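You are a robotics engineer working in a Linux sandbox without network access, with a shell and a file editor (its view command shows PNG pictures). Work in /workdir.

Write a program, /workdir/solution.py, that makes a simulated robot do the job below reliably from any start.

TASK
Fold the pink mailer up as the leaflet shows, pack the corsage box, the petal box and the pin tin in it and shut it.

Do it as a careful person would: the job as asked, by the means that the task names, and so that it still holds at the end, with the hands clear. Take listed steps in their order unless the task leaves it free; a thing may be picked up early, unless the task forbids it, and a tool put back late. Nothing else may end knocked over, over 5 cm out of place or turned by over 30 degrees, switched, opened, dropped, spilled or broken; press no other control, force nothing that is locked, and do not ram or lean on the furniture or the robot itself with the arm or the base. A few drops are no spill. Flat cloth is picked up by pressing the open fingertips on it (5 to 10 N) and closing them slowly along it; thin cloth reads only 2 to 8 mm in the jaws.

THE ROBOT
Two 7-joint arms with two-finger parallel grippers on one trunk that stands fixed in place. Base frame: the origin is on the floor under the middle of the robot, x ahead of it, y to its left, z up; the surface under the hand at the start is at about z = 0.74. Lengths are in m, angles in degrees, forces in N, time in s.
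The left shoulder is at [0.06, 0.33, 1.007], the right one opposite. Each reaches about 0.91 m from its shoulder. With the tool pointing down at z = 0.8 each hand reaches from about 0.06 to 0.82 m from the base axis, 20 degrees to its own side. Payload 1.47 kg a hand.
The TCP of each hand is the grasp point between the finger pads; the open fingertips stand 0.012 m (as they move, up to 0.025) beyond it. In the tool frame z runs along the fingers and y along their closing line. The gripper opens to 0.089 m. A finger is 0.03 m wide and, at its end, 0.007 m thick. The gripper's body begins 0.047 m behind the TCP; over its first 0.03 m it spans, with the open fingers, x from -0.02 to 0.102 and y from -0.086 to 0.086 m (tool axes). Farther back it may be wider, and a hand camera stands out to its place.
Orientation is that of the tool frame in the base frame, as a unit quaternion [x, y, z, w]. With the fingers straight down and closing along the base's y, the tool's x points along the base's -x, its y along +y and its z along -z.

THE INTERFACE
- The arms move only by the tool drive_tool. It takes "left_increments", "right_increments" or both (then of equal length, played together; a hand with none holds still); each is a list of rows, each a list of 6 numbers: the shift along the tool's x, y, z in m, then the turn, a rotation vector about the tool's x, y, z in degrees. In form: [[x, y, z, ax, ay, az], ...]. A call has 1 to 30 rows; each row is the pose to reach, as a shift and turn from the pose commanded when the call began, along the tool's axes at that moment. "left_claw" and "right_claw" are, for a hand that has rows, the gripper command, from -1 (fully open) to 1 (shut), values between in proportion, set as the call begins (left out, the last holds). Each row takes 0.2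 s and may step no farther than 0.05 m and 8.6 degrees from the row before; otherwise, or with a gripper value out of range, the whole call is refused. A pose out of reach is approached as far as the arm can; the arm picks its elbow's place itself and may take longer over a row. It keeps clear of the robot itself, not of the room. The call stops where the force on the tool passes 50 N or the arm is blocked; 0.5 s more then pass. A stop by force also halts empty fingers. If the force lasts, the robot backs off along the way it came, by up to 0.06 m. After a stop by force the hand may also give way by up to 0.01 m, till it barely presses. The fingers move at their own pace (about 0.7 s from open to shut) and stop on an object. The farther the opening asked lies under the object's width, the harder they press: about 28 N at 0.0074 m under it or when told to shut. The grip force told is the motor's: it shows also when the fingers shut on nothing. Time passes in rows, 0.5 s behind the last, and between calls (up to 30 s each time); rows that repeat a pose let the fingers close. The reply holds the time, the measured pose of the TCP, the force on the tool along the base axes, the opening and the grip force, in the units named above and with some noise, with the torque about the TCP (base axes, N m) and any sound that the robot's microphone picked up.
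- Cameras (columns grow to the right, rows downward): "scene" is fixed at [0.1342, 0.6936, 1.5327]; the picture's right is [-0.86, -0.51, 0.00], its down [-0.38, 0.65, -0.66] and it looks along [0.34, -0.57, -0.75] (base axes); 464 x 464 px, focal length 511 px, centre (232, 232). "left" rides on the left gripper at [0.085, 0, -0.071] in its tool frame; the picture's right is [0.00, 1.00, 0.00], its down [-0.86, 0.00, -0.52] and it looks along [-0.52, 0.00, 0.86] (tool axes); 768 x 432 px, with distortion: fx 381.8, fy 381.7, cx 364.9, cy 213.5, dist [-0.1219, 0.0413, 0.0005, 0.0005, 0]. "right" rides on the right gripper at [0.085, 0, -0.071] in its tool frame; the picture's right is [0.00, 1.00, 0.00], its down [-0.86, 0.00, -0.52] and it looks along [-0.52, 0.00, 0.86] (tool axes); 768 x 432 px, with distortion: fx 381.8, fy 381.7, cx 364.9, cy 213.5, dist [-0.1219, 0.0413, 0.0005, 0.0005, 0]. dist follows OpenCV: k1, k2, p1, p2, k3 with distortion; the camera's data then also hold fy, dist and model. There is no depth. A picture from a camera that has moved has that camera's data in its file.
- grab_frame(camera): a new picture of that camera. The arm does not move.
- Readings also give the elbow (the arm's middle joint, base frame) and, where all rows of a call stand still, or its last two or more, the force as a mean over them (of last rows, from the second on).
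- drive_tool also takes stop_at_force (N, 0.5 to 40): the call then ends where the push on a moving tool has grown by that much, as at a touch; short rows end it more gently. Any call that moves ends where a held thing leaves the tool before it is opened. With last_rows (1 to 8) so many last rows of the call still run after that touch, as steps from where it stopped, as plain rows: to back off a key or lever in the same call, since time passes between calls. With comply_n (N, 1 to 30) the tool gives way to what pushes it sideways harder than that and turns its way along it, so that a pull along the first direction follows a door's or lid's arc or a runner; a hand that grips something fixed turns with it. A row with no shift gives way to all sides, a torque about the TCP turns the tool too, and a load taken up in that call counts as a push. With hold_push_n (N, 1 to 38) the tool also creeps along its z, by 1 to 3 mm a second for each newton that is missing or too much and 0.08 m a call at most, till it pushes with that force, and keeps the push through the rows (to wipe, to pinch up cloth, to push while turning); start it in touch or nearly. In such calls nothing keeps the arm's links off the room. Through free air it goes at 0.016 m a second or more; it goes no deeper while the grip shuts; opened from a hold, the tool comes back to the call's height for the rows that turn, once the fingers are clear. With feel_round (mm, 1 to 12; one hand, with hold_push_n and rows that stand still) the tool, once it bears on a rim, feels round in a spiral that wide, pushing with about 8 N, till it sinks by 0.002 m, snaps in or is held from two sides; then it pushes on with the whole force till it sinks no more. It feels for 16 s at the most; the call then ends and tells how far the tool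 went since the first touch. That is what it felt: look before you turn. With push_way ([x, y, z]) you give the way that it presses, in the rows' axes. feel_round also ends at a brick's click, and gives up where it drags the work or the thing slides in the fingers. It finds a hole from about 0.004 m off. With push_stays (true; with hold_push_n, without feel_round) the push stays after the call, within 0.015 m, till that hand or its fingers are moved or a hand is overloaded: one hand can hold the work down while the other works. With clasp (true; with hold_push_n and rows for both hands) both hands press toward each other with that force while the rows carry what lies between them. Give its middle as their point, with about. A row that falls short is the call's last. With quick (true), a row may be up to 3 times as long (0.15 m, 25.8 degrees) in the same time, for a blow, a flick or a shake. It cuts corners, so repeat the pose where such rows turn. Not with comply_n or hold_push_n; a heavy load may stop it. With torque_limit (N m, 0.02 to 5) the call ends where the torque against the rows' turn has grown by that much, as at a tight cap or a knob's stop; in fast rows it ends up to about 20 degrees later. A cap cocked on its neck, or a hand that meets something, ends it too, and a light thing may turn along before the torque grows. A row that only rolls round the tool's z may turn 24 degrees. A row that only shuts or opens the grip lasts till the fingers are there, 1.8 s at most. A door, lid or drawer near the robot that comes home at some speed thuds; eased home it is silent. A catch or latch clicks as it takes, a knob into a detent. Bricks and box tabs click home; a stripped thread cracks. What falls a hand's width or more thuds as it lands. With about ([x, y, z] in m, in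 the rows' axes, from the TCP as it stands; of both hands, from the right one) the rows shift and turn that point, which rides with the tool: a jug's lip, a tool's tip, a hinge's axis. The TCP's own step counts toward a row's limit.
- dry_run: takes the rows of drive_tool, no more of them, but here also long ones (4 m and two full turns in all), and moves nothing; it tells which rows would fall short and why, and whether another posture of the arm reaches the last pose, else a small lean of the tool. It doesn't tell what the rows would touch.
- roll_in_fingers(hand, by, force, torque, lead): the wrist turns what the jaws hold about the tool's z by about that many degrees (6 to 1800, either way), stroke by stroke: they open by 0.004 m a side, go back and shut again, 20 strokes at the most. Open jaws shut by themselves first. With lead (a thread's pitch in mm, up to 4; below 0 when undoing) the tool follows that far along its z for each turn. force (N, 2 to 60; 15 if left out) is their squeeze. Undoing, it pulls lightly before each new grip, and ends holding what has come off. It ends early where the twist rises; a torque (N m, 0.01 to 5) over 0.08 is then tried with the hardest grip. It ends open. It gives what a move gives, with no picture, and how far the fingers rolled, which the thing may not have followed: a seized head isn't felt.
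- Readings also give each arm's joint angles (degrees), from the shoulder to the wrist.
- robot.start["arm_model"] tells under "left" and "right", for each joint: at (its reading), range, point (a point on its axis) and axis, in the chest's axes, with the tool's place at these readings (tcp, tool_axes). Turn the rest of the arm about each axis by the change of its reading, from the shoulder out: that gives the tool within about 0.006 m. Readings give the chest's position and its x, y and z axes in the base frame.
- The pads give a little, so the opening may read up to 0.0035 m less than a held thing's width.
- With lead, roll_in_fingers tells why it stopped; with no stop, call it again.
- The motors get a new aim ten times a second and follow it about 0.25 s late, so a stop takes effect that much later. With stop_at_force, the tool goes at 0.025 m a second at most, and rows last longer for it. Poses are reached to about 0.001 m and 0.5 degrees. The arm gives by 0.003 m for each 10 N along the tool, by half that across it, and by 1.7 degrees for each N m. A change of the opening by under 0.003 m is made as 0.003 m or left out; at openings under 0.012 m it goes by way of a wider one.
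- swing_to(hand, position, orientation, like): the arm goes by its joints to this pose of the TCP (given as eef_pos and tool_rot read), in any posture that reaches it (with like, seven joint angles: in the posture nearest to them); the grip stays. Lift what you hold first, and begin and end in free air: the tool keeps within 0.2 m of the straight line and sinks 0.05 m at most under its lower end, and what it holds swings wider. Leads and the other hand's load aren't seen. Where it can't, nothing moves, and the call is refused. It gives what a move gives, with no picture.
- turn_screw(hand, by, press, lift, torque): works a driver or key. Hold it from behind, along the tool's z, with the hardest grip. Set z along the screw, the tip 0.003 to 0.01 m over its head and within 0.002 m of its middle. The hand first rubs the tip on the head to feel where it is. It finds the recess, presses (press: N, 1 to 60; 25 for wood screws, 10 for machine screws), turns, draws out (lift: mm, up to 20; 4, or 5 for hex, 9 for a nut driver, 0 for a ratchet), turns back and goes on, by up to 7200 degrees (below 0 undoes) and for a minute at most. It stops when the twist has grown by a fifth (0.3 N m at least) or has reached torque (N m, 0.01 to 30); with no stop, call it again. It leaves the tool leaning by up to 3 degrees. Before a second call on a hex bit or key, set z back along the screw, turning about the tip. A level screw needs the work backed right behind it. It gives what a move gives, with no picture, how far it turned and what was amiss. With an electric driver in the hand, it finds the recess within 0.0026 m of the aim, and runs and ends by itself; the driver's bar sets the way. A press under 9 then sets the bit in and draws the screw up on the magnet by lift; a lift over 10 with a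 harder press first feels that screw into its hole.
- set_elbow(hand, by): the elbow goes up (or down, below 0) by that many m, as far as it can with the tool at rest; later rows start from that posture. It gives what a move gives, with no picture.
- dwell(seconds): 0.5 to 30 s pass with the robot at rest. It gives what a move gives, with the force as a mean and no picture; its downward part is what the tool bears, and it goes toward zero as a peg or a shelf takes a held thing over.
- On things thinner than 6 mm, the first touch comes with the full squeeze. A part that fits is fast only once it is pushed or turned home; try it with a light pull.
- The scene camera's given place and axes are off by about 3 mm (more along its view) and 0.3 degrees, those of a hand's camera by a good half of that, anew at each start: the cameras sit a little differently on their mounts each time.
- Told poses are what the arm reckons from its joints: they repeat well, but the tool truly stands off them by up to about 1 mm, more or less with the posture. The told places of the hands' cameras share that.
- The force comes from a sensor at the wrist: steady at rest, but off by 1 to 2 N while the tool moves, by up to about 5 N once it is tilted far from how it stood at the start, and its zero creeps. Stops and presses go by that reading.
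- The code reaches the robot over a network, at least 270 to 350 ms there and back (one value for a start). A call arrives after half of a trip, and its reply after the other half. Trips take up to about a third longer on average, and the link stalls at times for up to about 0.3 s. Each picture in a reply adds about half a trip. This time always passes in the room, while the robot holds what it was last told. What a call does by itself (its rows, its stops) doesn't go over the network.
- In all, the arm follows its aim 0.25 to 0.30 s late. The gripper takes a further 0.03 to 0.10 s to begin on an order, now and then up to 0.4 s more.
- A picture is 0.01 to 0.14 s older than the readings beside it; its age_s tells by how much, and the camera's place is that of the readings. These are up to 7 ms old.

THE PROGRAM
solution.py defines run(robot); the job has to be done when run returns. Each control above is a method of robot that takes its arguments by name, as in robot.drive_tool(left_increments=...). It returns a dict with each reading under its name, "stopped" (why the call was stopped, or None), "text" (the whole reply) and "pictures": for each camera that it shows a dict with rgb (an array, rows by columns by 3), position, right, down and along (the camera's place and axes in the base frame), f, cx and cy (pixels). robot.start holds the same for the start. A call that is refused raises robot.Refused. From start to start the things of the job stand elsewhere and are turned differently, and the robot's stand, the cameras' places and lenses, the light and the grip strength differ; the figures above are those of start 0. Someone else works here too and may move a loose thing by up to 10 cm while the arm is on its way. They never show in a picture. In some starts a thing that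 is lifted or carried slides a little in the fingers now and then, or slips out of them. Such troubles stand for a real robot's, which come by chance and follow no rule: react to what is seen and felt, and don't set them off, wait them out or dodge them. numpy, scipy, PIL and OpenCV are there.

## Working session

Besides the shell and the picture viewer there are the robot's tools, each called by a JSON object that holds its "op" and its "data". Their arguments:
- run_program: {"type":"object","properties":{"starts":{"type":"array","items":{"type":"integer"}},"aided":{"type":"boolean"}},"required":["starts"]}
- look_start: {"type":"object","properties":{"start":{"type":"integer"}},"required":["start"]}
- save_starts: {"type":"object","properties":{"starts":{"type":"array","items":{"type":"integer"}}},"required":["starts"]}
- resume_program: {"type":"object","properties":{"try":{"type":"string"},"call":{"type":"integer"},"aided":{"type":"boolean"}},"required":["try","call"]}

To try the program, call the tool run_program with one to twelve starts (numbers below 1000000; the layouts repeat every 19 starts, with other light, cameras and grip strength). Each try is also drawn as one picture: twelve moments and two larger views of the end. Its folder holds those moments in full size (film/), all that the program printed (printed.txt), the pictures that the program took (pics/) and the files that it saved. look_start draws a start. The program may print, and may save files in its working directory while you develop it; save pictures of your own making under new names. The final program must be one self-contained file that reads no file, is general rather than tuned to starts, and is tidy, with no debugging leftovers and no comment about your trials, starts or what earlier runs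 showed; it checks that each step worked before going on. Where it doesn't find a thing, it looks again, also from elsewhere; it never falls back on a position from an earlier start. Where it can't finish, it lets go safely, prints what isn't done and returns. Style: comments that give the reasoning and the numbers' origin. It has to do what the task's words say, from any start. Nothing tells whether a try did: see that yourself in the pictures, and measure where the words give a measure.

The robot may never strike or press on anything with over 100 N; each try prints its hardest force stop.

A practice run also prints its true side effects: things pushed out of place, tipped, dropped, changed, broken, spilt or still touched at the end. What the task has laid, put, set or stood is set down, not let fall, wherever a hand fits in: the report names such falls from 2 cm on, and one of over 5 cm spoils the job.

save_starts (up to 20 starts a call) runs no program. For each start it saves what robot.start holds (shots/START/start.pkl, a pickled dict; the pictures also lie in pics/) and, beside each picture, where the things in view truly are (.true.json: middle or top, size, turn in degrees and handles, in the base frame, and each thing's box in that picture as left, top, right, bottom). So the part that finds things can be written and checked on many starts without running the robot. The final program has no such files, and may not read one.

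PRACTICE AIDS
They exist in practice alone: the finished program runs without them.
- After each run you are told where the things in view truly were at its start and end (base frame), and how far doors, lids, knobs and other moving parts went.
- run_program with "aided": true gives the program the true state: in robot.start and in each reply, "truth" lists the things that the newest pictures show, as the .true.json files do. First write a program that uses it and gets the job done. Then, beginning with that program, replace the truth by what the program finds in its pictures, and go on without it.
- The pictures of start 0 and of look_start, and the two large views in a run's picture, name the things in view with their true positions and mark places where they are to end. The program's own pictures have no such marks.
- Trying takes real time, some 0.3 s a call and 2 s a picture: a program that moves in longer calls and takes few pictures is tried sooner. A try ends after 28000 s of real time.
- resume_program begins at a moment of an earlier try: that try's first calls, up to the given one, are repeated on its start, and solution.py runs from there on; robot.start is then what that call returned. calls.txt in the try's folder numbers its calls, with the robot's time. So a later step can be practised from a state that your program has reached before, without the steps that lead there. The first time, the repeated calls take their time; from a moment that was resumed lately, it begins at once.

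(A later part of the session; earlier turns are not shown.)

```bash
cd /workdir; wc -l fin/*.py; cat fin/e_rig.py
```

```text
  106 fin/a_geom.py
   94 fin/b_model.py
  220 fin/c_see.py
  145 fin/d_find.py
  246 fin/e_rig.py
  167 fin/f_job.py
  178 fin/g_flat.py
  209 fin/h_walls.py
  135 fin/i_pack.py
  176 fin/j_lid.py
   74 fin/k_run.py
 1750 total


# ---------------------------------------------------------------- the arms

class Hitch(Exception):
    """A step did not go as planned; the hands are to be cleared and the step tried again."""


class Slip(Hitch):
    """The robot reports that what a hand held has left it."""


class GiveUp(Exception):
    """The job can't be finished."""


def shoulder(s):
    return V(0.06, 0.33 * s, 1.007)


def heading_from(s, p):
    """Heading of a point from this side's shoulder; the wrist turns about 175 degrees either way of it."""
    x, y, _ = p - shoulder(s)
    return math.degrees(math.atan2(y, x))


def beyond_reach(s, p):
    """How far a point lies outside of what an upright tool reaches with the elbow still bent."""
    return np.linalg.norm((p - shoulder(s))[:2]) - 0.66


class Linkage:
    """The robot's own model of an arm, used to foresee and to choose where the elbow goes."""

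    def __init__(self, model, side):
        self.model, self.side = {k: np.array(v, float) for k, v in model.items()}, side

    def stand(self, angles):
        """Each joint's point and axis, the TCP and the tool's axes."""
        m, R, t, points, axes = self.model, np.eye(3), V(0, 0, shoulder(1)[2]), [], []
        for point, axis, change in zip(m['point'], m['axis'], angles - m['at']):
            points.append(R @ point + t)
            axes.append(R @ axis)
            Q = spin(axis, change)
            R, t = R @ Q, t + R @ (point - Q @ point)
        return np.array(points), np.array(axes), R @ m['tcp'] + t, R @ m['tool_axes'].T

    def inward(self, angles):
        """How far the elbow is turned from its highest place toward the other arm."""
        points = self.stand(angles)[0]
        axis, elbow = points[4] - points[0], points[3] - points[0]
        across = np.cross(axis, (0, 0, 1))
        up = np.cross(across, axis) / np.linalg.norm(axis)
        return self.side * math.degrees(math.atan2(elbow @ across, elbow @ up))

    def step(self, angles, pose, inward=None):
        """One step toward a pose with the least turning of the joints, which is how the arm follows its rows."""
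        points, axes, tcp, R = self.stand(angles)
        J = np.c_[np.cross(axes, tcp - points), axes].T
        error = np.r_[pose.tcp - tcp, cv2.Rodrigues(pose.R @ R.T)[0].ravel()]
        if inward is not None:
            now = self.inward(angles)
            J = np.vstack([J, [self.inward(angles + e) - now for e in np.eye(7)]])
            error = np.r_[error, math.radians(inward - now)]
        change = np.degrees(J.T @ np.linalg.solve(J @ J.T + 1e-4 * np.eye(len(J)), error))
        return angles + change * min(1, 20 / (abs(change).max() + 1e-9))

    def elbows(self, angles, rows):
        """Where the elbow will be after each row."""
        for row in rows:
            for _ in range(3):
                angles = self.step(angles, row)
            yield self.stand(angles)[0][3]

    def posture(self, pose, inward, near):
        """Joint angles for a pose. Of the shoulder's two ways to stand alike, that which is
        nearer to the angles given is taken, unless it is near the joints' ends at 175 degrees."""
        s, heading = self.side, heading_from(self.side, pose.tcp)
        angles = V(-s * heading, 20, 0, 110, 0, 80, s * (pose.az - heading))
        for part in np.r_[np.linspace(0, 1, 10), np.ones(10)]:
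            angles = self.step(angles, Pose(pose.p, pose.az, part * pose.lean, pose.at), part * inward)
        ways = [np.r_[wrap(angles[:3] * (1, k, 1) + V(90, 0, 90) * (1 - k)), angles[3:]] for k in (1, -1)]
        return min(ways, key=lambda q: abs(q - near).max() + 1000 * max(0, abs(q[:3]).max() - 135))


ELBOW_Y = -0.41    # the room's wall stands as near as y = -0.52, and the elbow is 0.08 m thick on that side
INWARD = {1: 0, -1: 40}    # the right arm reaches across; its elbow turned in keeps its wrist bent


class Arms:
    """Moves the tools along poses in the base frame. Everything is keyed by side."""

    def __init__(self, robot):
        self.robot, self.last, self.aim, self.clicks = robot, robot.start, {}, 0
        self.linkage = {s: Linkage(robot.start['arm_model'][HAND[s]], s) for s in HAND}
        for s in HAND:
            self.sync(s)

    def read(self, s, what):
        return np.array(self.last[HAND[s] + '_' + what], float)

    def opening(self, s):
        return float(self.read(s, 'opening'))

    def push(self, s):
        """Upward force on the tool."""
        return self.read(s, 'force')[2]

    def pose(self, s):
        p = self.read(s, 'eef_pos')
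        near = self.aim[s].az if s in self.aim else heading_from(s, p) + s * self.read(s, 'joint angles')[6]
        return Pose.of(p, Rot.from_quat(self.read(s, 'tool_rot')).as_matrix(), near)

    def sync(self, s):
        """Rows count from the commanded pose, which a stop resets to the measured one."""
        self.aim[s] = self.pose(s).about(self.aim[s].at if s in self.aim else (0, 0, 0))

    def call(self, control, **arguments):
        try:
            self.last = getattr(self.robot, control)(**arguments)
        except self.robot.Refused as refusal:
            raise Hitch('%s was refused: %s' % (control, refusal))
        self.clicks += sum(line.count('click') for line in self.last['text'].split('\n') if line.startswith('heard'))

    def line(self, start, poses, step=0.04, turn=8.0):
        """Rows from start through the poses, none longer than step (m) and turn (degrees)."""
        rows = []
        for a, b in zip([start, *poses], poses):
            n = max(1, math.ceil(np.linalg.norm(b.tcp - a.tcp) / step), math.ceil(abs(b.az - a.az) / turn))
            while True:
                part = [a.toward(b, k / n) for k in range(n + 1)]
                if all(np.linalg.norm(u.tcp - v.tcp) <= step + 1e-6 and turn_between(u.R, v.R) <= turn + 1e-3
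                       for u, v in zip(part, part[1:])):
                    break
                n += 1
            rows += part[1:]
        return rows

    def rows_clear_of_wall(self, rows):
        """How many of these rows the right arm can play before its elbow nears the room's wall.
        If that is none, the elbow is first turned up, which brings it back over the shoulder."""
        def count():
            limit = min(ELBOW_Y, self.read(-1, 'elbow')[1] - 0.005)
            elbows = self.linkage[-1].elbows(self.read(-1, 'joint angles'), rows)
            return next((i for i, elbow in enumerate(elbows) if elbow[1] < limit), len(rows))

        if count() < min(3, len(rows)):
            self.call('set_elbow', hand='right', by=0.3)
            if self.last['stopped'] or 'out of reach' in self.last['text']:
                self.sync(-1)
        return max(count(), 2)

    def play(self, paths, openings=None, touch=None):
        """Plays each hand's rows together. Returns whether the touch asked for was felt."""
        n = max(map(len, paths.values()))
        paths, misses = {s: list(rows) + [rows[-1]] * (n - len(rows)) for s, rows in paths.items()}, 0
        while any(paths.values()):
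            n = self.rows_clear_of_wall(paths[-1][:30]) if -1 in paths else 30
            arguments = {'stop_at_force': touch} if touch else {}
            for s, rows in paths.items():
                c = self.aim[s]
                arguments[HAND[s] + '_increments'] = [
                    np.r_[(b.tcp - c.tcp) @ c.R, Rot.from_matrix(c.R.T @ b.R).as_rotvec(degrees=True)].tolist()
                    for b in rows[:n]]
                if openings and s in openings:
                    arguments[HAND[s] + '_claw'] = float(np.clip(1 - 2 * openings[s] / 0.0889, -1, 1))
            self.call('drive_tool', **arguments)
            stop = self.last['stopped'] or ''
            short = re.search(r'out of reach.*?row (\d+).*', self.last['text'])
            row = re.search(r'row (\d+)', stop) or short
            n = int(row.group(1)) if row else n
            asked = {s: rows[:n][-1] for s, rows in paths.items()}
            self.aim.update(asked)
            paths = {s: rows[n:] for s, rows in paths.items()}
            if not stop and not short:
                continue
            for s in paths:
                self.sync(s)
            if 'as much as was asked' in stop:
                return True
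            if stop:
                raise (Slip if 'left the tool' in stop else Hitch)(stop)
            # A row missed by a hair does no harm: go on from where the arm got to.
            misses += 1
            if misses > 3 or any(np.linalg.norm(self.aim[s].tcp - asked[s].tcp) > 0.012 for s in paths):
                raise Hitch(short.group(0))
            paths = {s: [self.aim[s].toward(row, 0.5) for row in rows[:1]] + rows for s, rows in paths.items()}
        return False

    def go(self, s, *poses, step=0.04, turn=8.0, opening=None, touch=None):
        return self.play({s: self.line(self.aim[s], poses, step, turn)},
                         None if opening is None else {s: opening}, touch)

    def both(self, left, right, step=0.04, openings=None):
        self.play({1: self.line(self.aim[1], left, step), -1: self.line(self.aim[-1], right, step)}, openings)

    def grip(self, s, opening, pose=None):
        """Sets the opening and waits for it. Narrowing on a fold lets the card slide
        between the pads, which the robot takes for a loss; nothing is lost then."""
        for _ in range(3):
            try:
                self.play({s: self.line(self.aim[s], [pose]) + [pose] * 2 if pose else [self.aim[s]]}, {s: opening})
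                break
            except Slip:
                continue
        return self.opening(s)

    def pinch(self, s, what):
        """Shuts on one layer of card, which reads 3 mm less the give of the pads."""
        if not 0.0012 < self.grip(s, 0) < 0.0055:
            raise Hitch('the fingers did not find the %s' % what)

    def release(self, s, opening, *away, step=0.04):
        """Opens, gives the fingers 0.8 s, then leaves."""
        self.play({s: [self.aim[s]] * 4 + self.line(self.aim[s], away, step)}, {s: opening})

    def swing(self, s, pose):
        """Goes to a pose in free air by the joints, which also sets the posture."""
        like = self.linkage[s].posture(pose, INWARD[s], self.read(s, 'joint angles'))
        self.call('swing_to', hand=HAND[s], position=pose.tcp.tolist(),
                  orientation=Rot.from_matrix(pose.R).as_quat().tolist(), like=np.clip(like, -175, 175).tolist())
        self.aim[s] = pose
        self.sync(s)
        if self.last['stopped']:
            raise Hitch(self.last['stopped'])

    def unwind(self, s):
        """From move to move the elbow wanders and the joints wind up, so the posture is set anew:
        on the spot if the tool hardly strays on the way, else higher up."""
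        linkage, angles, P = self.linkage[s], self.read(s, 'joint angles'), self.aim[s]
        goal = linkage.posture(P, INWARD[s], angles)
        if abs(linkage.inward(angles) - INWARD[s]) < 12 and abs(goal - angles).max() < 60:
            return
        if np.linalg.norm(linkage.stand((angles + goal) / 2)[2] - P.tcp) < 0.04:
            self.swing(s, P)
        else:
            self.swing_over(s, P)

    def swing_over(self, s, pose):
        """A swing may stray sideways but sinks 0.05 m at most, so it is safe from 0.33 m above the table."""
        def high(P):
            return P.up(max(0, TABLE + 0.33 - P.tcp[2]))

        self.go(s, high(self.aim[s]))
        self.swing(s, high(pose))
        self.go(s, pose)
```

```bash
cd /workdir; cat fin/f_job.py fin/g_flat.py
```

```text
# ---------------------------------------------------------------- looking, holding, trying again

WORK_Y = 0.2


def watch_pose(M, s, lean=55):
    """Out of the way at the box's side, with the box in the hand's camera, and not too near the shoulder."""
    P = M.pose((-0.02, 0.24 * s, 0.21), -90 * s, (0, lean * s))
    return P.moved((max(0, 0.41 - P.p[0]), 0, 0))


def hold_pose(M, s):
    """Pinching the front wall from above, leaning out so that the other hand has room."""
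    return M.pose((-0.0615, 0.056 * s, 0.052), -90 * s, (0, 35 * s))


class Job(Arms):
    """The arms together with what is known of the scene."""

    def __init__(self, robot):
        super().__init__(robot)
        self.mounts = {camera: np.zeros(6) for camera in robot.start['pictures']}
        self.woods, self.calibrated = {}, False
        self.state = {}       # the mailer: x, y, psi and the angles of the hinges worked so far
        self.things = {}      # where each thing to pack was last seen
        self.edge = None      # the table's front edge
        self.station = None   # where the mailer is to stand for the work in hand
        self.tabs = {1: 0, -1: 0}   # clicks heard from each side wall's two tabs
        self.locked = set()   # the hinges that those tabs hold at 90 degrees
        self.holder = None    # the hand that has the front wall

    @property
    def box(self):
        return Frame(self.state['x'], self.state['y'], self.state['psi'])

    def angle(self, name):
        return self.state.get(name, 0)

    @property
    def lid_angle(self):
        """Against the table: 90 upright, 180 shut."""
        return self.angle('back') + self.angle('lid')

    def view(self, camera, reply=None):
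        picture = (reply or self.robot.grab_frame(camera=camera))['pictures'][camera]
        blocks = [part for s in HAND for part in gripper_parts(self.pose(s), self.opening(s))]
        view = View(picture, self.mounts[camera], self.woods.get(camera), blocks)
        self.woods[camera] = view.wood_colour
        return view

    def fit(self, views, expect=None, sweeps=()):
        """Updates the mailer's state if the pictures pin it down to 2 mm; tells whether they did."""
        guess = {**self.state, **(expect or {})}
        unsure = [*(expect or ()), *(k for changes in sweeps for k in changes[0])]
        spread = {**{k: 4 for k in guess if k not in self.locked}, **dict.fromkeys(unsure, 12), 'x': 0.02, 'y': 0.02, 'psi': 6}
        state, errors, share, count = find_mailer(views, guess, spread, sweeps)
        if share < 0.55 or count < 50 or max(errors['x'], errors['y']) > 0.002:
            return False
        self.state = state
        return True

    def look(self, expect=None, sweeps=()):
        """Measures the mailer with both hands' cameras. `expect` gives what the last moves should
        have changed, `sweeps` what else may have come of them."""
        for s in HAND:
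            if s != self.holder:
                self.unwind(s)
                self.sync(s)
        if not self.fit([self.view(HAND[s]) for s in HAND], expect, sweeps):
            self.state.update(expect or {})
            raise Hitch('the mailer is not seen as expected')
        return self.box

    def relocate(self):
        """Finds the mailer wherever it is and however its folds stand, from more than one place."""
        sweeps = sweep(-60, 110, *(k for k in PANELS if k in self.state and k not in self.locked))
        for shift in ((0, 0, 0.03), (0.05, 0.03, 0.07), (-0.03, -0.03, 0.05)):
            views = [self.view(camera) for camera in self.mounts]
            self.state = search_mailer(views, self.state)
            M = Frame(self.state['x'], self.state['y'], 0)
            for s in HAND:
                self.unwind(s)
            self.both(*([watch_pose(M, s).moved(shift)] for s in HAND))
            if self.fit([self.view(HAND[s]) for s in HAND], sweeps=sweeps):
                return
        raise GiveUp('the mailer can no longer be made out')

    def park(self, s):
        """A wrist that is straight or bent backward would run into its stop on the way, so it is swung round."""
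        (self.go if self.read(s, 'joint angles')[5] > 10 else self.swing_over)(s, watch_pose(self.box, s))

    def hold(self, s, press=0.003, grasp=hold_pose):
        """Takes the front wall with this hand, pressing the box lightly onto the table, and parks the other.
        The pinch squares the box to the hand, so the frame returned is exact along x."""
        if self.holder != s:
            self.let_go()
            for _ in range(3):
                M = self.box
                self.play({s: self.line(self.aim[s], [hold_pose(M, s).up(0.13)]),
                           -s: self.line(self.aim[-s], [watch_pose(M, -s)])}, {s: 0.04})
                if self.look().gap(M) < 0.025:
                    break
            P = grasp(self.box, s)
            self.go(s, P.up(0.05))
            self.go(s, P, step=0.012)
            self.pinch(s, 'front wall')
            self.holder = s
        self.go(s, grasp(self.box, s).up(-press))
        return self.box

    def let_go(self):
        if self.holder:
            s, self.holder = self.holder, None
            P = self.aim[s].up(0.003)
            self.go(s, P)
            self.release(s, 0.03, P.up(0.11))

    def choose_station(self, x, outline, turn=0):
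        """Both arms work best with the mailer at y = 0.2. It goes farther left, turning by `turn` degrees a metre,
        where its outline would come within 0.085 m of a thing: the board reaches 0.071 m from those on it."""
        y = WORK_Y
        for name, f in self.things.items():
            if not is_inside(self, name):
                left = 0.085 ** 2 - (x + outline[:, 0] - f['x']) ** 2
                y = max([y, *(f['y'] - outline[left > 0, 1] + np.sqrt(left[left > 0]))])
        self.station = Frame(x, y, turn * (y - WORK_Y))
        return self.station

    def drag(self, s):
        """Slides the box by its front wall to its station, by the way that is farthest from the things."""
        if self.station.gap(self.box) > 0.012:
            (x0, y0, _), (x, y, _), psi = self.hold(s, press=0).o, self.station.o, self.station.psi
            corner = Frame(x0, y, psi) if y > y0 else Frame(x, y0, psi)
            self.go(s, hold_pose(corner, s), hold_pose(self.station, s), step=0.012, turn=3)
            self.state.update(x=x, y=y, psi=psi)
            self.let_go()

    def clear(self):
        """Lets go of everything and raises both hands out of the work."""
        self.holder = None
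        for s in HAND:
            self.sync(s)
            self.grip(s, min(0.085, self.opening(s) + 0.012))
        for s in sorted(HAND, key=lambda s: -self.aim[s].tcp[2]):
            out = self.aim[s].back(0.05)
            for poses in ([out, out.up(max(0.02, TABLE + 0.24 - out.tcp[2]))], [self.aim[s].up(0.1)]):
                try:
                    self.go(s, *poses, step=0.015)
                    break
                except Hitch:
                    continue

    def achieve(self, what, done, action, *arguments, tries=4):
        """Repeats an action until `done` says so. After a hitch the hands are cleared and the mailer is found anew."""
        for _ in range(tries):
            if done():
                return
            try:
                action(self, *arguments)
            except Hitch as hitch:
                print('%s: %s; looking again' % (what, hitch))
                self.clear()
                self.relocate()
        if not done():
            raise GiveUp(what + ' did not work')


# ---------------------------------------------------------------- the flat blank

def note_things(job, views):
    for name, item in ITEMS.items():
        found = [f for f in (find_item(v, item) for v in views) if f and f['whole'] and f['match'] > 0.8]
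        if found:
            job.things[name] = max(found, key=lambda f: f['match'] + 0.1 * f['near'])


def over_blank(job, shift=(0, 0, 0)):
    """Both cameras above the blank, as far as the arms reach, looking back over its front half at the table's edge."""
    def above(s):
        p = V(min(job.box.o[0] + 0.07, 0.6), job.box.o[1] + 0.12 * s, TABLE + 0.22) + shift
        return [Pose(p - V(*cs(heading_from(s, p)), 0) * max(0, beyond_reach(s, p) + 0.03), 0)]

    job.both(above(1), above(-1), openings={1: 0, -1: 0})


def survey(job):
    """Finds the things, the blank and the table's edge."""
    views = [job.view(camera, job.robot.start) for camera in job.mounts]
    job.swing(-1, Pose((0.42, -0.24, TABLE + 0.27), 0))
    job.swing(1, Pose((0.45, 0.32, TABLE + 0.27), 0))
    note_things(job, views)
    for x, y in ((0.6, -0.2), (0.45, -0.3), (0.6, -0.05)):
        if len(job.things) == len(ITEMS):
            break
        job.go(-1, Pose((x, y, TABLE + 0.3), 0))
        note_things(job, [job.view('right'), job.view('scene')])
    if len(job.things) < len(ITEMS):
        raise GiveUp('not found: ' + ', '.join(set(ITEMS) - set(job.things)))

    for shift in ((0, 0, 0), (-0.04, 0.03, 0.06), (0.03, -0.03, 0.1)):
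        job.state = search_mailer([job.view(camera) for camera in job.mounts], {})
        over_blank(job, shift)
        views = [job.view(HAND[s]) for s in HAND]
        job.edge = table_edge(views, WORK_Y)
        if job.fit(views) and job.edge:
            return
    raise GiveUp("the blank or the table's edge was not found")


def slide_blank(job, goal):
    """Slides and turns the blank with a shut hand pressed on each side flap. Card grips the table about
    as well as the fingertips do, so it follows only 0.75 of their shift and half of their turn."""
    for _ in range(7):
        over_blank(job)
        M = job.look()
        if np.linalg.norm(M.o - goal.o) < 0.008 and abs(M.psi - goal.psi) < 3:
            return M
        shift, turn = goal.o - M.o, goal.psi - M.psi
        spots = {s: M.vec(*0.137 * cs(90 * s + np.clip(turn, -28, 28)), 0) for s in HAND}
        if abs(turn) > 15:                              # turned first, where the left arm has room
            shift[0] = max(shift[0], 0.39 - M.o[0])
        if beyond_reach(-1, M.o + spots[-1]) > 0:       # the left hand draws it nearer by the front wall
            turn, spots = 0, {1: M.vec(-0.093, 0, 0)}
            job.go(-1, job.aim[-1].moved((-0.05, -0.2, 0)))
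        part = 1 / max(1, abs(turn) / 27, np.linalg.norm(shift) / 0.13)     # at most what keeps the fingers on the flaps
        shift, turn = shift * part, turn * part

        def finger(s, k, z):
            """At part k of the stroke; it starts back by half of what it will slip."""
            return Pose(M.pt(0, 0, z) + (k - 0.125) / 0.75 * shift + spin((0, 0, 1), (k - 0.25) / 0.5 * turn) @ spots[s], 0, at=TIP)

        job.play({s: job.line(job.aim[s], [finger(s, 0, 0.08), finger(s, 0, 0.008)]) for s in spots})
        # Aimed 4.5 mm below the card's face, the arm presses with about 9 N.
        n = math.ceil(max(np.linalg.norm(finger(s, 1, 0).p - finger(s, 0, 0).p) for s in spots) / 0.006)
        job.play({s: [finger(s, 0, z) for z in (0.004, 0.002, 0, -0.0015, -0.0015)]
                  + [finger(s, i / n, -0.0015) for i in range(1, n + 1)]
                  + [finger(s, 1, z) for z in (-0.0015, 0.01, 0.04, 0.07)] for s in spots})
        job.state.update(x=M.o[0] + shift[0], y=M.o[1] + shift[1], psi=M.psi + turn)
    raise Hitch('the blank does not follow the fingers')


def at_edge(job, gap):
    """The blank's frame when its front edge lies this far behind the table's."""
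    y = job.choose_station(job.edge.o[0] + 0.125 + gap, BLANK).o[1]
    return Frame(*job.edge.pt(0.125 + gap, y - WORK_Y, 0)[:2], job.edge.psi)


def calibrate(job):
    """The cameras sit up to 3 mm off their told places. Seen from opposite sides and
    two heights, the blank shows by how much."""
    M = slide_blank(job, at_edge(job, 0.008))
    views = [job.view(HAND[s]) for s in HAND]
    for x, y, z, az, lean in ((0.06, 0.21, 0.14, -90, 10), (0.07, 0.14, 0.17, -165, 0)):
        job.both(*([M.pose((x, y * s, z), az * s, (0, lean * s))] for s in HAND))
        views += [job.view(HAND[s]) for s in HAND]
    mounts = [job.mounts[HAND[s]] for s in HAND]
    before = [m.copy() for m in mounts]
    state, _, share, _ = fit_edges(views, job.state, {'x': 0.01, 'y': 0.01, 'psi': 3}, mounts)
    edge = table_edge(views[:4], WORK_Y)
    if share < 0.8 or not edge:
        for m, old in zip(mounts, before):
            m[:] = old
        raise Hitch('the pictures of the blank disagree')
    job.state, job.edge, job.calibrated = state, edge, True


def on_front_wall(angle, height, y):
    """A point on the front wall's outer face, this far from its hinge, at this fold angle."""
    c, s = cs(angle)
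    return V(-0.0615 - height * c - CARD / 2 * s, y, CARD / 2 + height * s - CARD / 2 * c)


def lift_front(job):
    """No finger gets under flat card on a table. So the left hand slides the front wall 13 mm over the
    table's edge, onto a waiting finger of the right, which scoops it up, pinches it and bends it upright."""
    M = job.box
    if M.gap(at_edge(job, 0.008)) > 0.014:
        M = slide_blank(job, at_edge(job, 0.008))
    F = Frame(*job.edge.pt(0.125 - 0.013, job.edge.local(M.o)[1], 0)[:2], job.edge.psi)
    w = 0.03
    y = np.clip(0.14 - F.o[1], -0.085, -0.06)     # the wrist has to fit between the trunk and the left shoulder

    def pinching(angle):
        return F.pose((-0.0615, y, 0.0535), 90, (0, -15)).turned(F.vec(0, 1, 0), angle - 90, F.pt(-0.0615, 0, CARD / 2))

    def scooping(angle, tilt, depth):
        return pinching(tilt).put(F.pt(*on_front_wall(angle, 0.063, y)), (0, -w / 2, tip_z(w) - depth))

    def pressing(z):
        return Pose(M.pt(0, -0.03, z), -45, (15, 10), TIP)

    wait = scooping(0, 52, 0.008)
    job.both([pressing(0.16).moved((0, 0.12, 0)), pressing(0.06), pressing(0.008)],
             [wait.moved((0.06, -0.12, 0.12)), wait.up(0.06), wait.up(0.02)], openings={1: 0, -1: w})
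    job.go(-1, wait, step=0.004, touch=4)
    job.go(1, pressing(-0.001), pressing(-0.001).moved(F.vec(-F.local(M.o)[0] / 0.6 - 0.008, 0, 0)), step=0.003)
    job.go(-1, *(scooping(*k) for k in ((8, 46, 0.009), (16, 40, 0.012), (28, 40, 0.022), (40, 40, 0.035))),
           step=0.004, turn=3)
    job.play({-1: job.line(job.aim[-1], [pinching(40)], 0.004) + [pinching(40)] * 3}, {-1: 0})
    job.pinch(-1, 'front wall')
    job.state.update(x=F.o[0], front=45)
    job.go(1, job.aim[1].up(0.02), watch_pose(F, 1))
    job.go(-1, *(pinching(a).up(0.008 * min(1, (a - 40) / 50)) for a in [*range(45, 106, 5), 90]))

    # From x = 0.39 on, a hand fits between the front wall and the robot's trunk.
    x, y, _ = job.choose_station(max(0.4, F.o[0] + 0.026), BLANK).o
    P, left = job.aim[-1].up(0.008), max(0, y - F.o[1])
    job.go(-1, P, P.moved((0, left, 0)), P.moved((x - F.o[0] - 0.02, left, 0)), step=0.015)
    job.release(-1, 0.04, job.aim[-1].up(0.06))
    job.state.update(x=x, y=F.o[1] + left)
    job.park(-1)
    job.look({'front': 50}, sweep(0, 90, 'front'))


def crease_front(job, deepest):
    """A fold keeps 0.69 of what it is bent beyond 30 degrees, so the wall must go to 160 to stay upright.
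    The left hand pins the floor while a shut right finger bends the wall down to the height given."""
    if job.box.o[0] < 0.37:
        slide_blank(job, job.choose_station(0.4, BLANK))
    M = job.box

    def pinning(z):
        return M.pose((0.04, 0, z), -90, (20, 20), TIP)

    def bending(angle):
        p = on_front_wall(angle, 0.05, -0.02) + V(0, 0, 0.004 * np.clip((angle - 100) / 40, 0, 1))
        return M.pose(p, 90, (-np.clip(170 - angle, 20, 35), -10), (0, 0.006, tip_z(0)))

    first = bending(max(20, job.angle('front') - 20))
    upright = M.pose((-0.05, -0.12, 0.17), 90, (0, -10))    # by this way round the wrist never stands straight
    job.both([pinning(0.1), pinning(0.012)],
             [upright, first.moved(M.vec(-0.02, -0.02, 0.1)), first.moved(M.vec(-0.02, 0, 0.06)), first.moved(M.vec(-0.02, 0, 0.01)), first],
             openings={1: 0, -1: 0})
    job.go(1, pinning(-0.001), step=0.003)
    job.go(-1, *(bending(a) for a in np.arange(max(20, job.angle('front') - 20), 161, 5)))
    for angle in range(166, 192, 3):       # the arm gives, so the measured height decides
        job.go(-1, bending(angle))
        if job.pose(-1).about(job.aim[-1].at).p[2] < TABLE + deepest or job.push(-1) > 32:
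            break
    job.go(-1, *(bending(a) for a in range(angle - 10, 69, -10)), bending(70).up(0.06))
    job.both([pinning(0.012), pinning(0.1), watch_pose(M, 1)], [upright, watch_pose(M, -1)])
    # The ears meet the side flaps on the way down and stay bent back.
    job.look({'front': 87, 'L front ear': -36, 'R front ear': -36}, sweep(40, 110, 'front'))
```

```bash
cd /workdir; cat fin/h_walls.py fin/i_pack.py
```

```text
# ---------------------------------------------------------------- back wall, ears and side walls

def lifting_pose(M, s):
    """A deeper hold on the front wall than hold_pose, to lift the blank by."""
    return M.pose((-0.0615, 0.05 * s, 0.045), -90 * s, (0, 25 * s))


def fold_back(job, deepest):
    """The left hand works the back wall by the lid's wing. If the blank still lies flat, the right
    hand first lifts it into a ramp so that the wing can be reached. With the lid kept upright, the
    wall is then pressed down to 160 degrees, till the grip is at the height given."""
    M = job.hold(-1, 0, lifting_pose)
    P, axis, front_hinge = job.aim[-1], M.vec(0, 1, 0), M.pt(-0.0615, 0, CARD / 2)
    LIFT = 0.17                                        # leaves room for the gripper under the wing
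    ramp = -math.degrees(math.asin(LIFT / 0.3635))     # the flap's end stays on the table

    def lifted(h):
        return P.turned(axis, 12 * h / LIFT, front_hinge).up(h)

    def wing(h, floor, wall, lid, along=0.058):
        """The grip on the wing; floor, wall and lid are angles against the table."""
        hinge = front_hinge + V(0, 0, h) + sum(M.vec(size * cs(a)[0], 0, size * cs(a)[1])
                                               for size, a in ((0.123, floor), (0.063, wall)))
        return Pose(hinge + M.vec(along, 0.092, 0), M.psi, M.vec(0, 72, 0)[:2]).back(0.026).turned(axis, -lid, hinge)

    def move(a, b, n):
        steps = np.linspace(a, b, n + 1)[1:]
        job.play({1: job.line(job.aim[1], [wing(*k) for k in steps]), -1: [lifted(k[0]) for k in steps]})
        return b

    if job.angle('back') < 45:
        at = (LIFT, ramp, ramp, ramp, 0.058)
        near = wing(*at).back(0.055).up(-0.018)
        job.both([near.moved((0, 0.02, 0.08))], [P.up(0.03), lifted(LIFT)], step=0.03, openings={1: 0.04})
        job.go(1, near)
        job.go(1, wing(*at).up(-0.004), wing(*at), step=0.01)
        job.pinch(1, 'wing')
        at = move(at, (0.07, -3, 0, 2, 0.058), 8)
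        at = move(at, (0, 0, 40, 42, 0.058), 10)
        job.state.update({'back': 45, 'L wing': 8})
    else:
        at = (0, 0, job.angle('back'), job.lid_angle, 0.058)
        job.go(1, wing(*at).back(0.07), opening=0.05)
        job.go(1, wing(*at), step=0.015)
        job.pinch(1, 'wing')
    at = move(at, (0, 0, 85, 85, 0.058), 9)
    at = move(at, (0, 0, 150, 85, 0.058), 13)
    job.state.update({'back': 80, 'lid': -25, 'L back ear': -36, 'R back ear': -36})
    for wall in range(156, 200, 4):
        at = move(at, (0, 0, wall, 85, 0.058), 2)
        if job.pose(1).tcp[2] < TABLE + deepest or job.push(1) > 45:
            break

    # The wing has crept some 4 mm in the pads. The lid's fold, bent back meanwhile, is
    # bent 15 degrees forward, so that the lid stands nearly upright by itself.
    at = move(at, (0, 0, 90, 85, 0.054), 14)
    at = move(at, (0, 0, 82, 97, 0.054), 3)
    move(at, (0, 0, 88, 78, 0.054), 4)
    job.release(1, 0.045, job.aim[1].back(0.07), job.aim[1].back(0.12).up(0.04))
    job.swing(1, watch_pose(M, 1))
    job.let_go()
    job.go(-1, hold_pose(M, -1).up(0.13))
    job.look({'back': 86, 'lid': -8}, sweep(40, 100, 'back') + sweep(-45, 15, 'lid'))


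# The finger's lean along x and y for each angle of an ear, chosen to keep the
# gripper's body off the lid's wing (back ear, +1) and off the front wall (front ear, -1).
EAR_LEANS = {1: np.array([(-15, 15, 50), (0, 12, 50), (45, -8, 45), (90, -16, 32), (130, -18, 18), (165, -20, 10)]),
             -1: np.array([(-65, -10, 0), (0, -10, 5), (45, -6, 18), (90, 0, 22), (130, 8, 16), (165, 12, 10)])}


EAR_IN = 72    # an ear at this angle is pushed the rest of the way by the side wall


def ear_name(s, end):
    return '%s %s ear' % (SIDE[s], 'back' if end > 0 else 'front')


def ear_pose(M, s, end, angle):
    """A shut fingertip on the outer face of an ear, 36 mm from its hinge."""
    table, (c, sn) = EAR_LEANS[end], cs(angle)
    P = M.pose((0, 0, 0), -145 * s, (np.interp(angle, table[:, 0], table[:, 1]), s * np.interp(angle, table[:, 0], table[:, 2])))
    along, inward = M.vec(-end * sn, s * c, 0), M.vec(-end * c, -s * sn, 0)
    half = 0.015 * abs(inward @ P.R[:, 0]) + 0.006 * abs(inward @ P.R[:, 1]) + CARD / 2
    return P.put(M.pt(end * 0.0615, s * 0.0999, 0.019) + 0.036 * along - half * inward, TIP)


def fold_ears(job, s):
    """Pushes both ears of a side far enough in that they spring back to 83 degrees."""
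    M = job.hold(-s)
    for end, goal in ((1, 172), (-1, 164)):
        name = ear_name(s, end)
        if job.angle(name) >= EAR_IN:
            continue
        if job.angle(name) > 40:
            goal += 7         # it has been pushed before, and not far enough
        start = EAR_LEANS[end][0, 0]
        A = ear_pose(M, s, end, start)
        if end > 0:
            job.go(s, *(A.moved(M.vec(0.05, y * s, z)) for y, z in ((0.07, 0.07), (0.04, 0.015), (0.006, 0))), opening=0)
        else:
            job.go(s, A.up(0.085), A.up(0.06), opening=0)
        job.go(s, A, step=0.015)
        job.go(s, *(ear_pose(M, s, end, a) for a in np.linspace(start, goal, 21)), step=0.012)
        job.state[name] = 83
        job.go(s, *(ear_pose(M, s, end, a) for a in np.linspace(goal, goal - 90, 7)), step=0.015)
        job.go(s, job.aim[s].back(0.02), job.aim[s].back(0.02).up(0.07))
    job.park(s)
    job.look(sweeps=sweep(-45, 115, ear_name(s, 1), ear_name(s, -1)))


def raise_side(job, s):
    """The holding hand tips the box so that this side's flap leaves the table; a finger goes
    under it and bends it up to 95 degrees, from where it springs back to 42."""
    M = job.hold(-s, 0)
    P, outer = job.aim[-s], SIDE[s] + ' outer'
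    # The box rolls on the far flap's end while that lies flat, else on the floor's edge.
    pivot, roll = (0.225, 11) if job.angle(SIDE[-s] + ' outer') < 20 else (0.104, 13.5)

    def tipped(part):
        return P.turned(M.vec(1, 0, 0), s * roll * part, M.pt(0, -s * pivot, 0))

    def under(angle):
        (c, sn), reach = cs(angle), np.interp(angle, (20, 60), (0.118, 0.095))
        return M.pose((-0.02, s * (0.1032 + reach * c + 0.002 * sn), CARD / 2 + reach * sn - 0.002 * c), 0,
                      (-22, s * np.interp(angle, (30, 90), (52, 25))), (0, s * 0.006, tip_z(0)))

    beside = under(20).moved(M.vec(0, 0.045 * s, 0.004))
    job.play({s: job.line(job.aim[s], [beside.up(0.09), beside]), -s: [tipped(k / 8) for k in range(9)]}, {s: 0})
    job.go(s, under(20), step=0.02)
    job.play({s: [under(20 + 2 * k) for k in range(1, 9)], -s: [tipped(k / 8) for k in range(7, -1, -1)] + [P.up(-0.004)]})
    job.state[outer] = 42
    job.go(s, *(under(a) for a in range(40, 96, 5)), step=0.012)
    job.go(s, *(under(a) for a in range(85, 29, -10)), *(under(35).moved(M.vec(0, 0.05 * s, z)) for z in (0, 0.07)))
    job.park(s)
    job.look(sweeps=sweep(0, 70, outer))


def square_back(job, s):
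    """Under the lid's weight the back wall sags by some degrees, and its ears then stand too high for the
    side walls to roll over. A push on the wing from behind brings it back, and its fold's friction keeps it."""
    M = job.hold(-s)
    lid = job.angle('lid') + 5         # the lid's own fold gives about that much

    def behind(back, y=0.135):
        x = 0.0615 + 0.063 * cs(back)[0] + 0.066 * cs(back + lid)[0] + 0.011
        return M.pose((x, s * y, 0.13), 0, (5, s * 45), TIP)

    clear = behind(job.angle('back') - 12)
    job.go(s, M.pose((0.06, s * 0.21, 0.16), 0, (5, s * 45), TIP), clear.moved(M.vec(0, s * 0.055, 0)), clear, opening=0)
    job.go(s, behind(88), step=0.012)
    job.go(s, behind(76), behind(76, 0.19), M.pose((0.04, s * 0.22, 0.16), 0, (5, s * 45), TIP), step=0.025)
    job.park(s)
    job.look({'back': 87})


def roll_side(job, s):
    """With the fingers 46 mm apart, the outer one pushes the flap upright and over the ears, and the
    inner one takes it down inside. Shutting then lays it against the outer wall, and a press on
    the wall's top seats its two tabs, each with a click."""
    M = job.hold(-s)
    w, clicks = 0.046, job.clicks

    def inner(y, z, lean=0, opening=w):
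        return M.pose((-0.014, s * y, z), 0, (-28, s * lean), (0, s * opening / 2, tip_z(opening)))

    def rising(angle):
        c, sn = cs(angle)
        return inner(0.1032 + 0.1 * c + 0.009 * sn, CARD / 2 + 0.1 * sn - 0.004 * c, np.interp(angle, (32, 90), (38, 20)))

    def over(angle):
        c, sn = cs(angle)
        return inner(0.1 + 0.04 * c + 0.008 * sn, 0.07 + 0.034 * sn, (180 - angle) / 4.5)

    def on_top(x, z):
        return M.pose((x, s * 0.0998, z), 0, (-28, 0), TIP)

    job.go(s, rising(32).moved(M.vec(0, 0.06 * s, 0.08)), rising(32).moved(M.vec(0, 0.045 * s, 0)), opening=w)
    job.go(s, *(rising(a) for a in (32, 45, 60, 75, 88)), step=0.012)
    job.go(s, *(over(a) for a in range(105, 181, 15)), step=0.006)
    job.state.update({SIDE[s] + ' outer': 78, SIDE[s] + ' top': 44, SIDE[s] + ' inner': 17})
    job.go(s, inner(0.11 - w, 0.06), inner(0.11 - w, 0.05), inner(0.1065 - w, 0.026), step=0.005)
    if job.push(s) > 18:
        raise Hitch('a finger came down on the wall')
    # The hand rises as it shuts, so that the inner wall's tabs don't catch on the floor.
    for opening, z in ((0.033, 0.026), (0.02, 0.028), (0, 0.031), (0, 0.034), (0, 0.037), (0, 0.04)):
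        P = inner(0.1055 - max(opening, 0.0105), z, 0, max(opening, 0.0105))
        if job.grip(s, opening, P) < 0.0115:
            break
    try:
        job.go(s, P.up(-0.016), step=0.0015, touch=12)
    except Slip:
        pass                  # the pads are meant to slide down the wall here
    job.release(s, 0.025, P.up(0.065))
    for x in (0.008, -0.025, 0.022):
        job.go(s, on_top(x, 0.095), on_top(x, 0.095), on_top(x, 0.082), step=0.01, opening=0)
        job.go(s, on_top(x, 0.055), step=0.0015, touch=18)
        job.go(s, on_top(x, 0.1))
        if job.tabs[s] + job.clicks - clicks >= 2:
            break
    job.tabs[s] += job.clicks - clicks
    job.park(s)
    wall = [SIDE[s] + ' ' + part for part in ('outer', 'top', 'inner')]
    if job.tabs[s]:
        job.locked.update([*wall, ear_name(s, 1), ear_name(s, -1)], ['front', 'back'] if job.tabs[-s] else [])
        job.state.update(dict.fromkeys(job.locked, 90))
    job.look(sweeps=() if job.tabs[s] else sweep(0, 110, *wall))


# ---------------------------------------------------------------- packing

BOX_ROOM = np.array([(x, -0.135) for x in np.arange(-0.12, 0.13, 0.02)])    # lets the open gripper down beside the box


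def corners_in_box(job, name):
    return job.box.local(ITEMS[name].faces(job.things[name])[0])


def is_inside(job, name):
    return (abs(corners_in_box(job, name).mean(0)[:2]) < (0.06, 0.1)).all()


def is_packed(job, name):
    """In the box, clear of where the wings and the flap come down, and leaving the tin its room."""
    if name not in job.things or not is_inside(job, name):
        return False
    item, c = ITEMS[name], corners_in_box(job, name)
    (x, low, _), (_, high, _) = c.min(0), c.max(0)
    tin = ITEMS['pin tin']
    return x > -0.051 and low > -0.078 and high < 0.084 and (item is tin or max(low - tin.y, tin.y - high) > 0.0215)


def gate(M, at=TIP):
    """Beside the box, where the hand may turn without meeting the lid's wing."""
    return M.pose((-0.03, -0.25, 0.13), 135, at=at)


def look_into_box(job):
    M = job.box
    job.go(-1, M.pose((-0.03, 0, 0.17), 180), opening=0.08)
    view = job.view('right')
    if not job.fit([view, job.view('left')]):
        raise Hitch('the mailer is not seen as expected')
    job.things = {name: f for name, f in job.things.items() if not is_inside(job, name)}
    note_things(job, [view])


def hunt(job, name):
    """Looks for a thing that is not where it was: in the box, then over the table on the right."""
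    job.things.pop(name, None)
    job.go(-1, gate(job.box).up(0.04), opening=0.08)
    look_into_box(job)
    job.go(-1, gate(job.box).up(0.04))
    y = job.box.o[1]
    for x, dy, az in ((0.43, -0.27, 90), (0.43, -0.45, 90), (0.6, -0.35, 0), (0.3, -0.35, 150), (0.55, -0.55, 90)):
        if name in job.things:
            return
        job.go(-1, Pose((x, y + dy, TABLE + 0.27), az))
        note_things(job, [job.view('right'), job.view('scene')])
    if name not in job.things:
        raise GiveUp('the %s can no longer be found' % name)


def grasp_pose(job, name):
    """Fingertips at the level of the table, to either side of the thing's width."""
    item, f, M = ITEMS[name], job.things[name], job.box
    at, p = (0, 0, tip_z(item.width)), V(f['x'], f['y'], TABLE)
    if is_inside(job, name):
        az = M.psi + (90 if item.round else 180 + wrap(f['psi'] - M.psi, 180))
        lean = 0 if item.round else np.interp(M.local(p)[1], (-0.05, -0.02, 0.02, 0.055), (8, 0, 0, -12))
        return Pose(p, az, M.vec(0, lean, 0)[:2], at)
    middle = heading_from(-1, p) + 60
    return Pose(p, 90 if item.round else middle + wrap(f['psi'] - middle, 180), at=at)


def pack(job, name):
    """The right hand takes a thing from wherever it lies and sets it down in its place in the box."""
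    item = ITEMS[name]
    job.let_go()
    job.park(1)
    for _ in range(4):
        if name not in job.things:
            hunt(job, name)
            if is_packed(job, name):
                return
        inside, (x, y, _) = is_inside(job, name), corners_in_box(job, name).mean(0)
        if not inside and y > -0.195 and abs(x) < 0.15:
            job.park(-1)
            job.choose_station(LID_X, BOX_ROOM)
            job.drag(1)
            job.park(1)
            job.look()
        G = grasp_pose(job, name)
        way = [gate(job.box).up(0.04)] if inside != (job.box.local(job.aim[-1].tcp)[1] > -0.12) else []
        job.go(-1, *way, G.up(0.14), opening=0.08)
        job.sync(-1)
        seen = find_item(job.view('right'), item)
        job.things.pop(name)
        if seen:
            job.things[name] = seen
            if seen['whole'] and math.hypot(seen['x'] - G.p[0], seen['y'] - G.p[1]) < 0.025:
                break
    else:
        raise Hitch('the %s is not seen under the hand' % name)

    # It may lie on the board, the table or the box's floor, so the fingertips feel for the ground.
    G = grasp_pose(job, name)
    job.go(-1, G.up(0.1), G.up(0.04), step=0.025, opening=item.width + (0.012 if inside else 0.02))
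    job.things.pop(name)
    job.go(-1, G.up(-0.003), step=0.003, touch=2.5)
    ground = job.aim[-1].p[2] - TABLE
    if ground > 0.016 and not inside:
        raise Hitch('a finger came down on the %s' % name)
    height = item.height - 0.011
    G = G.up(min(ground, 0.006) + height)
    job.go(-1, G)
    if abs(job.grip(-1, item.width - 0.008) - item.width) > 0.004:
        raise Hitch('the fingers did not close on the %s' % name)

    def slot(M):
        """A leaning thing lands on its inner edge. The tin is gripped along x, between the other two."""
        if item.round:
            return M.pose((-0.008, item.y, CARD + height), 90, at=G.at)
        edge = -math.copysign(item.width / 2, item.y)
        return M.pose((0.002, item.y + edge, CARD), 180, (0, item.lean), (0, edge, G.at[2] + height)).about(G.at)

    try:
        D = slot(job.box)
        way = [] if inside else [D.put(gate(job.box).p, G.at)]
        job.go(-1, G.up(0.03 if inside else 0.1), *way, step=0.03)
        if not inside and not job.fit([job.view('left')]):
            raise Hitch('the mailer is not seen as expected')
        D = slot(job.box)
        job.go(-1, D.up(0.03 if inside else 0.1), D.up(0.016), step=0.03)
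    except Hitch:
        if job.opening(-1) > item.width - 0.004:       # still held: back to where it came from
            job.go(-1, job.aim[-1].up(0.05), G.up(0.1), G, step=0.03)
        raise
    job.go(-1, D.up(-0.003), step=0.002, touch=3)
    job.release(-1, item.width + 0.007, job.aim[-1].back(0.03), step=0.01)
    job.go(-1, job.aim[-1].moved(job.box.vec(-0.01, 0, 0.11)))
    look_into_box(job)
```

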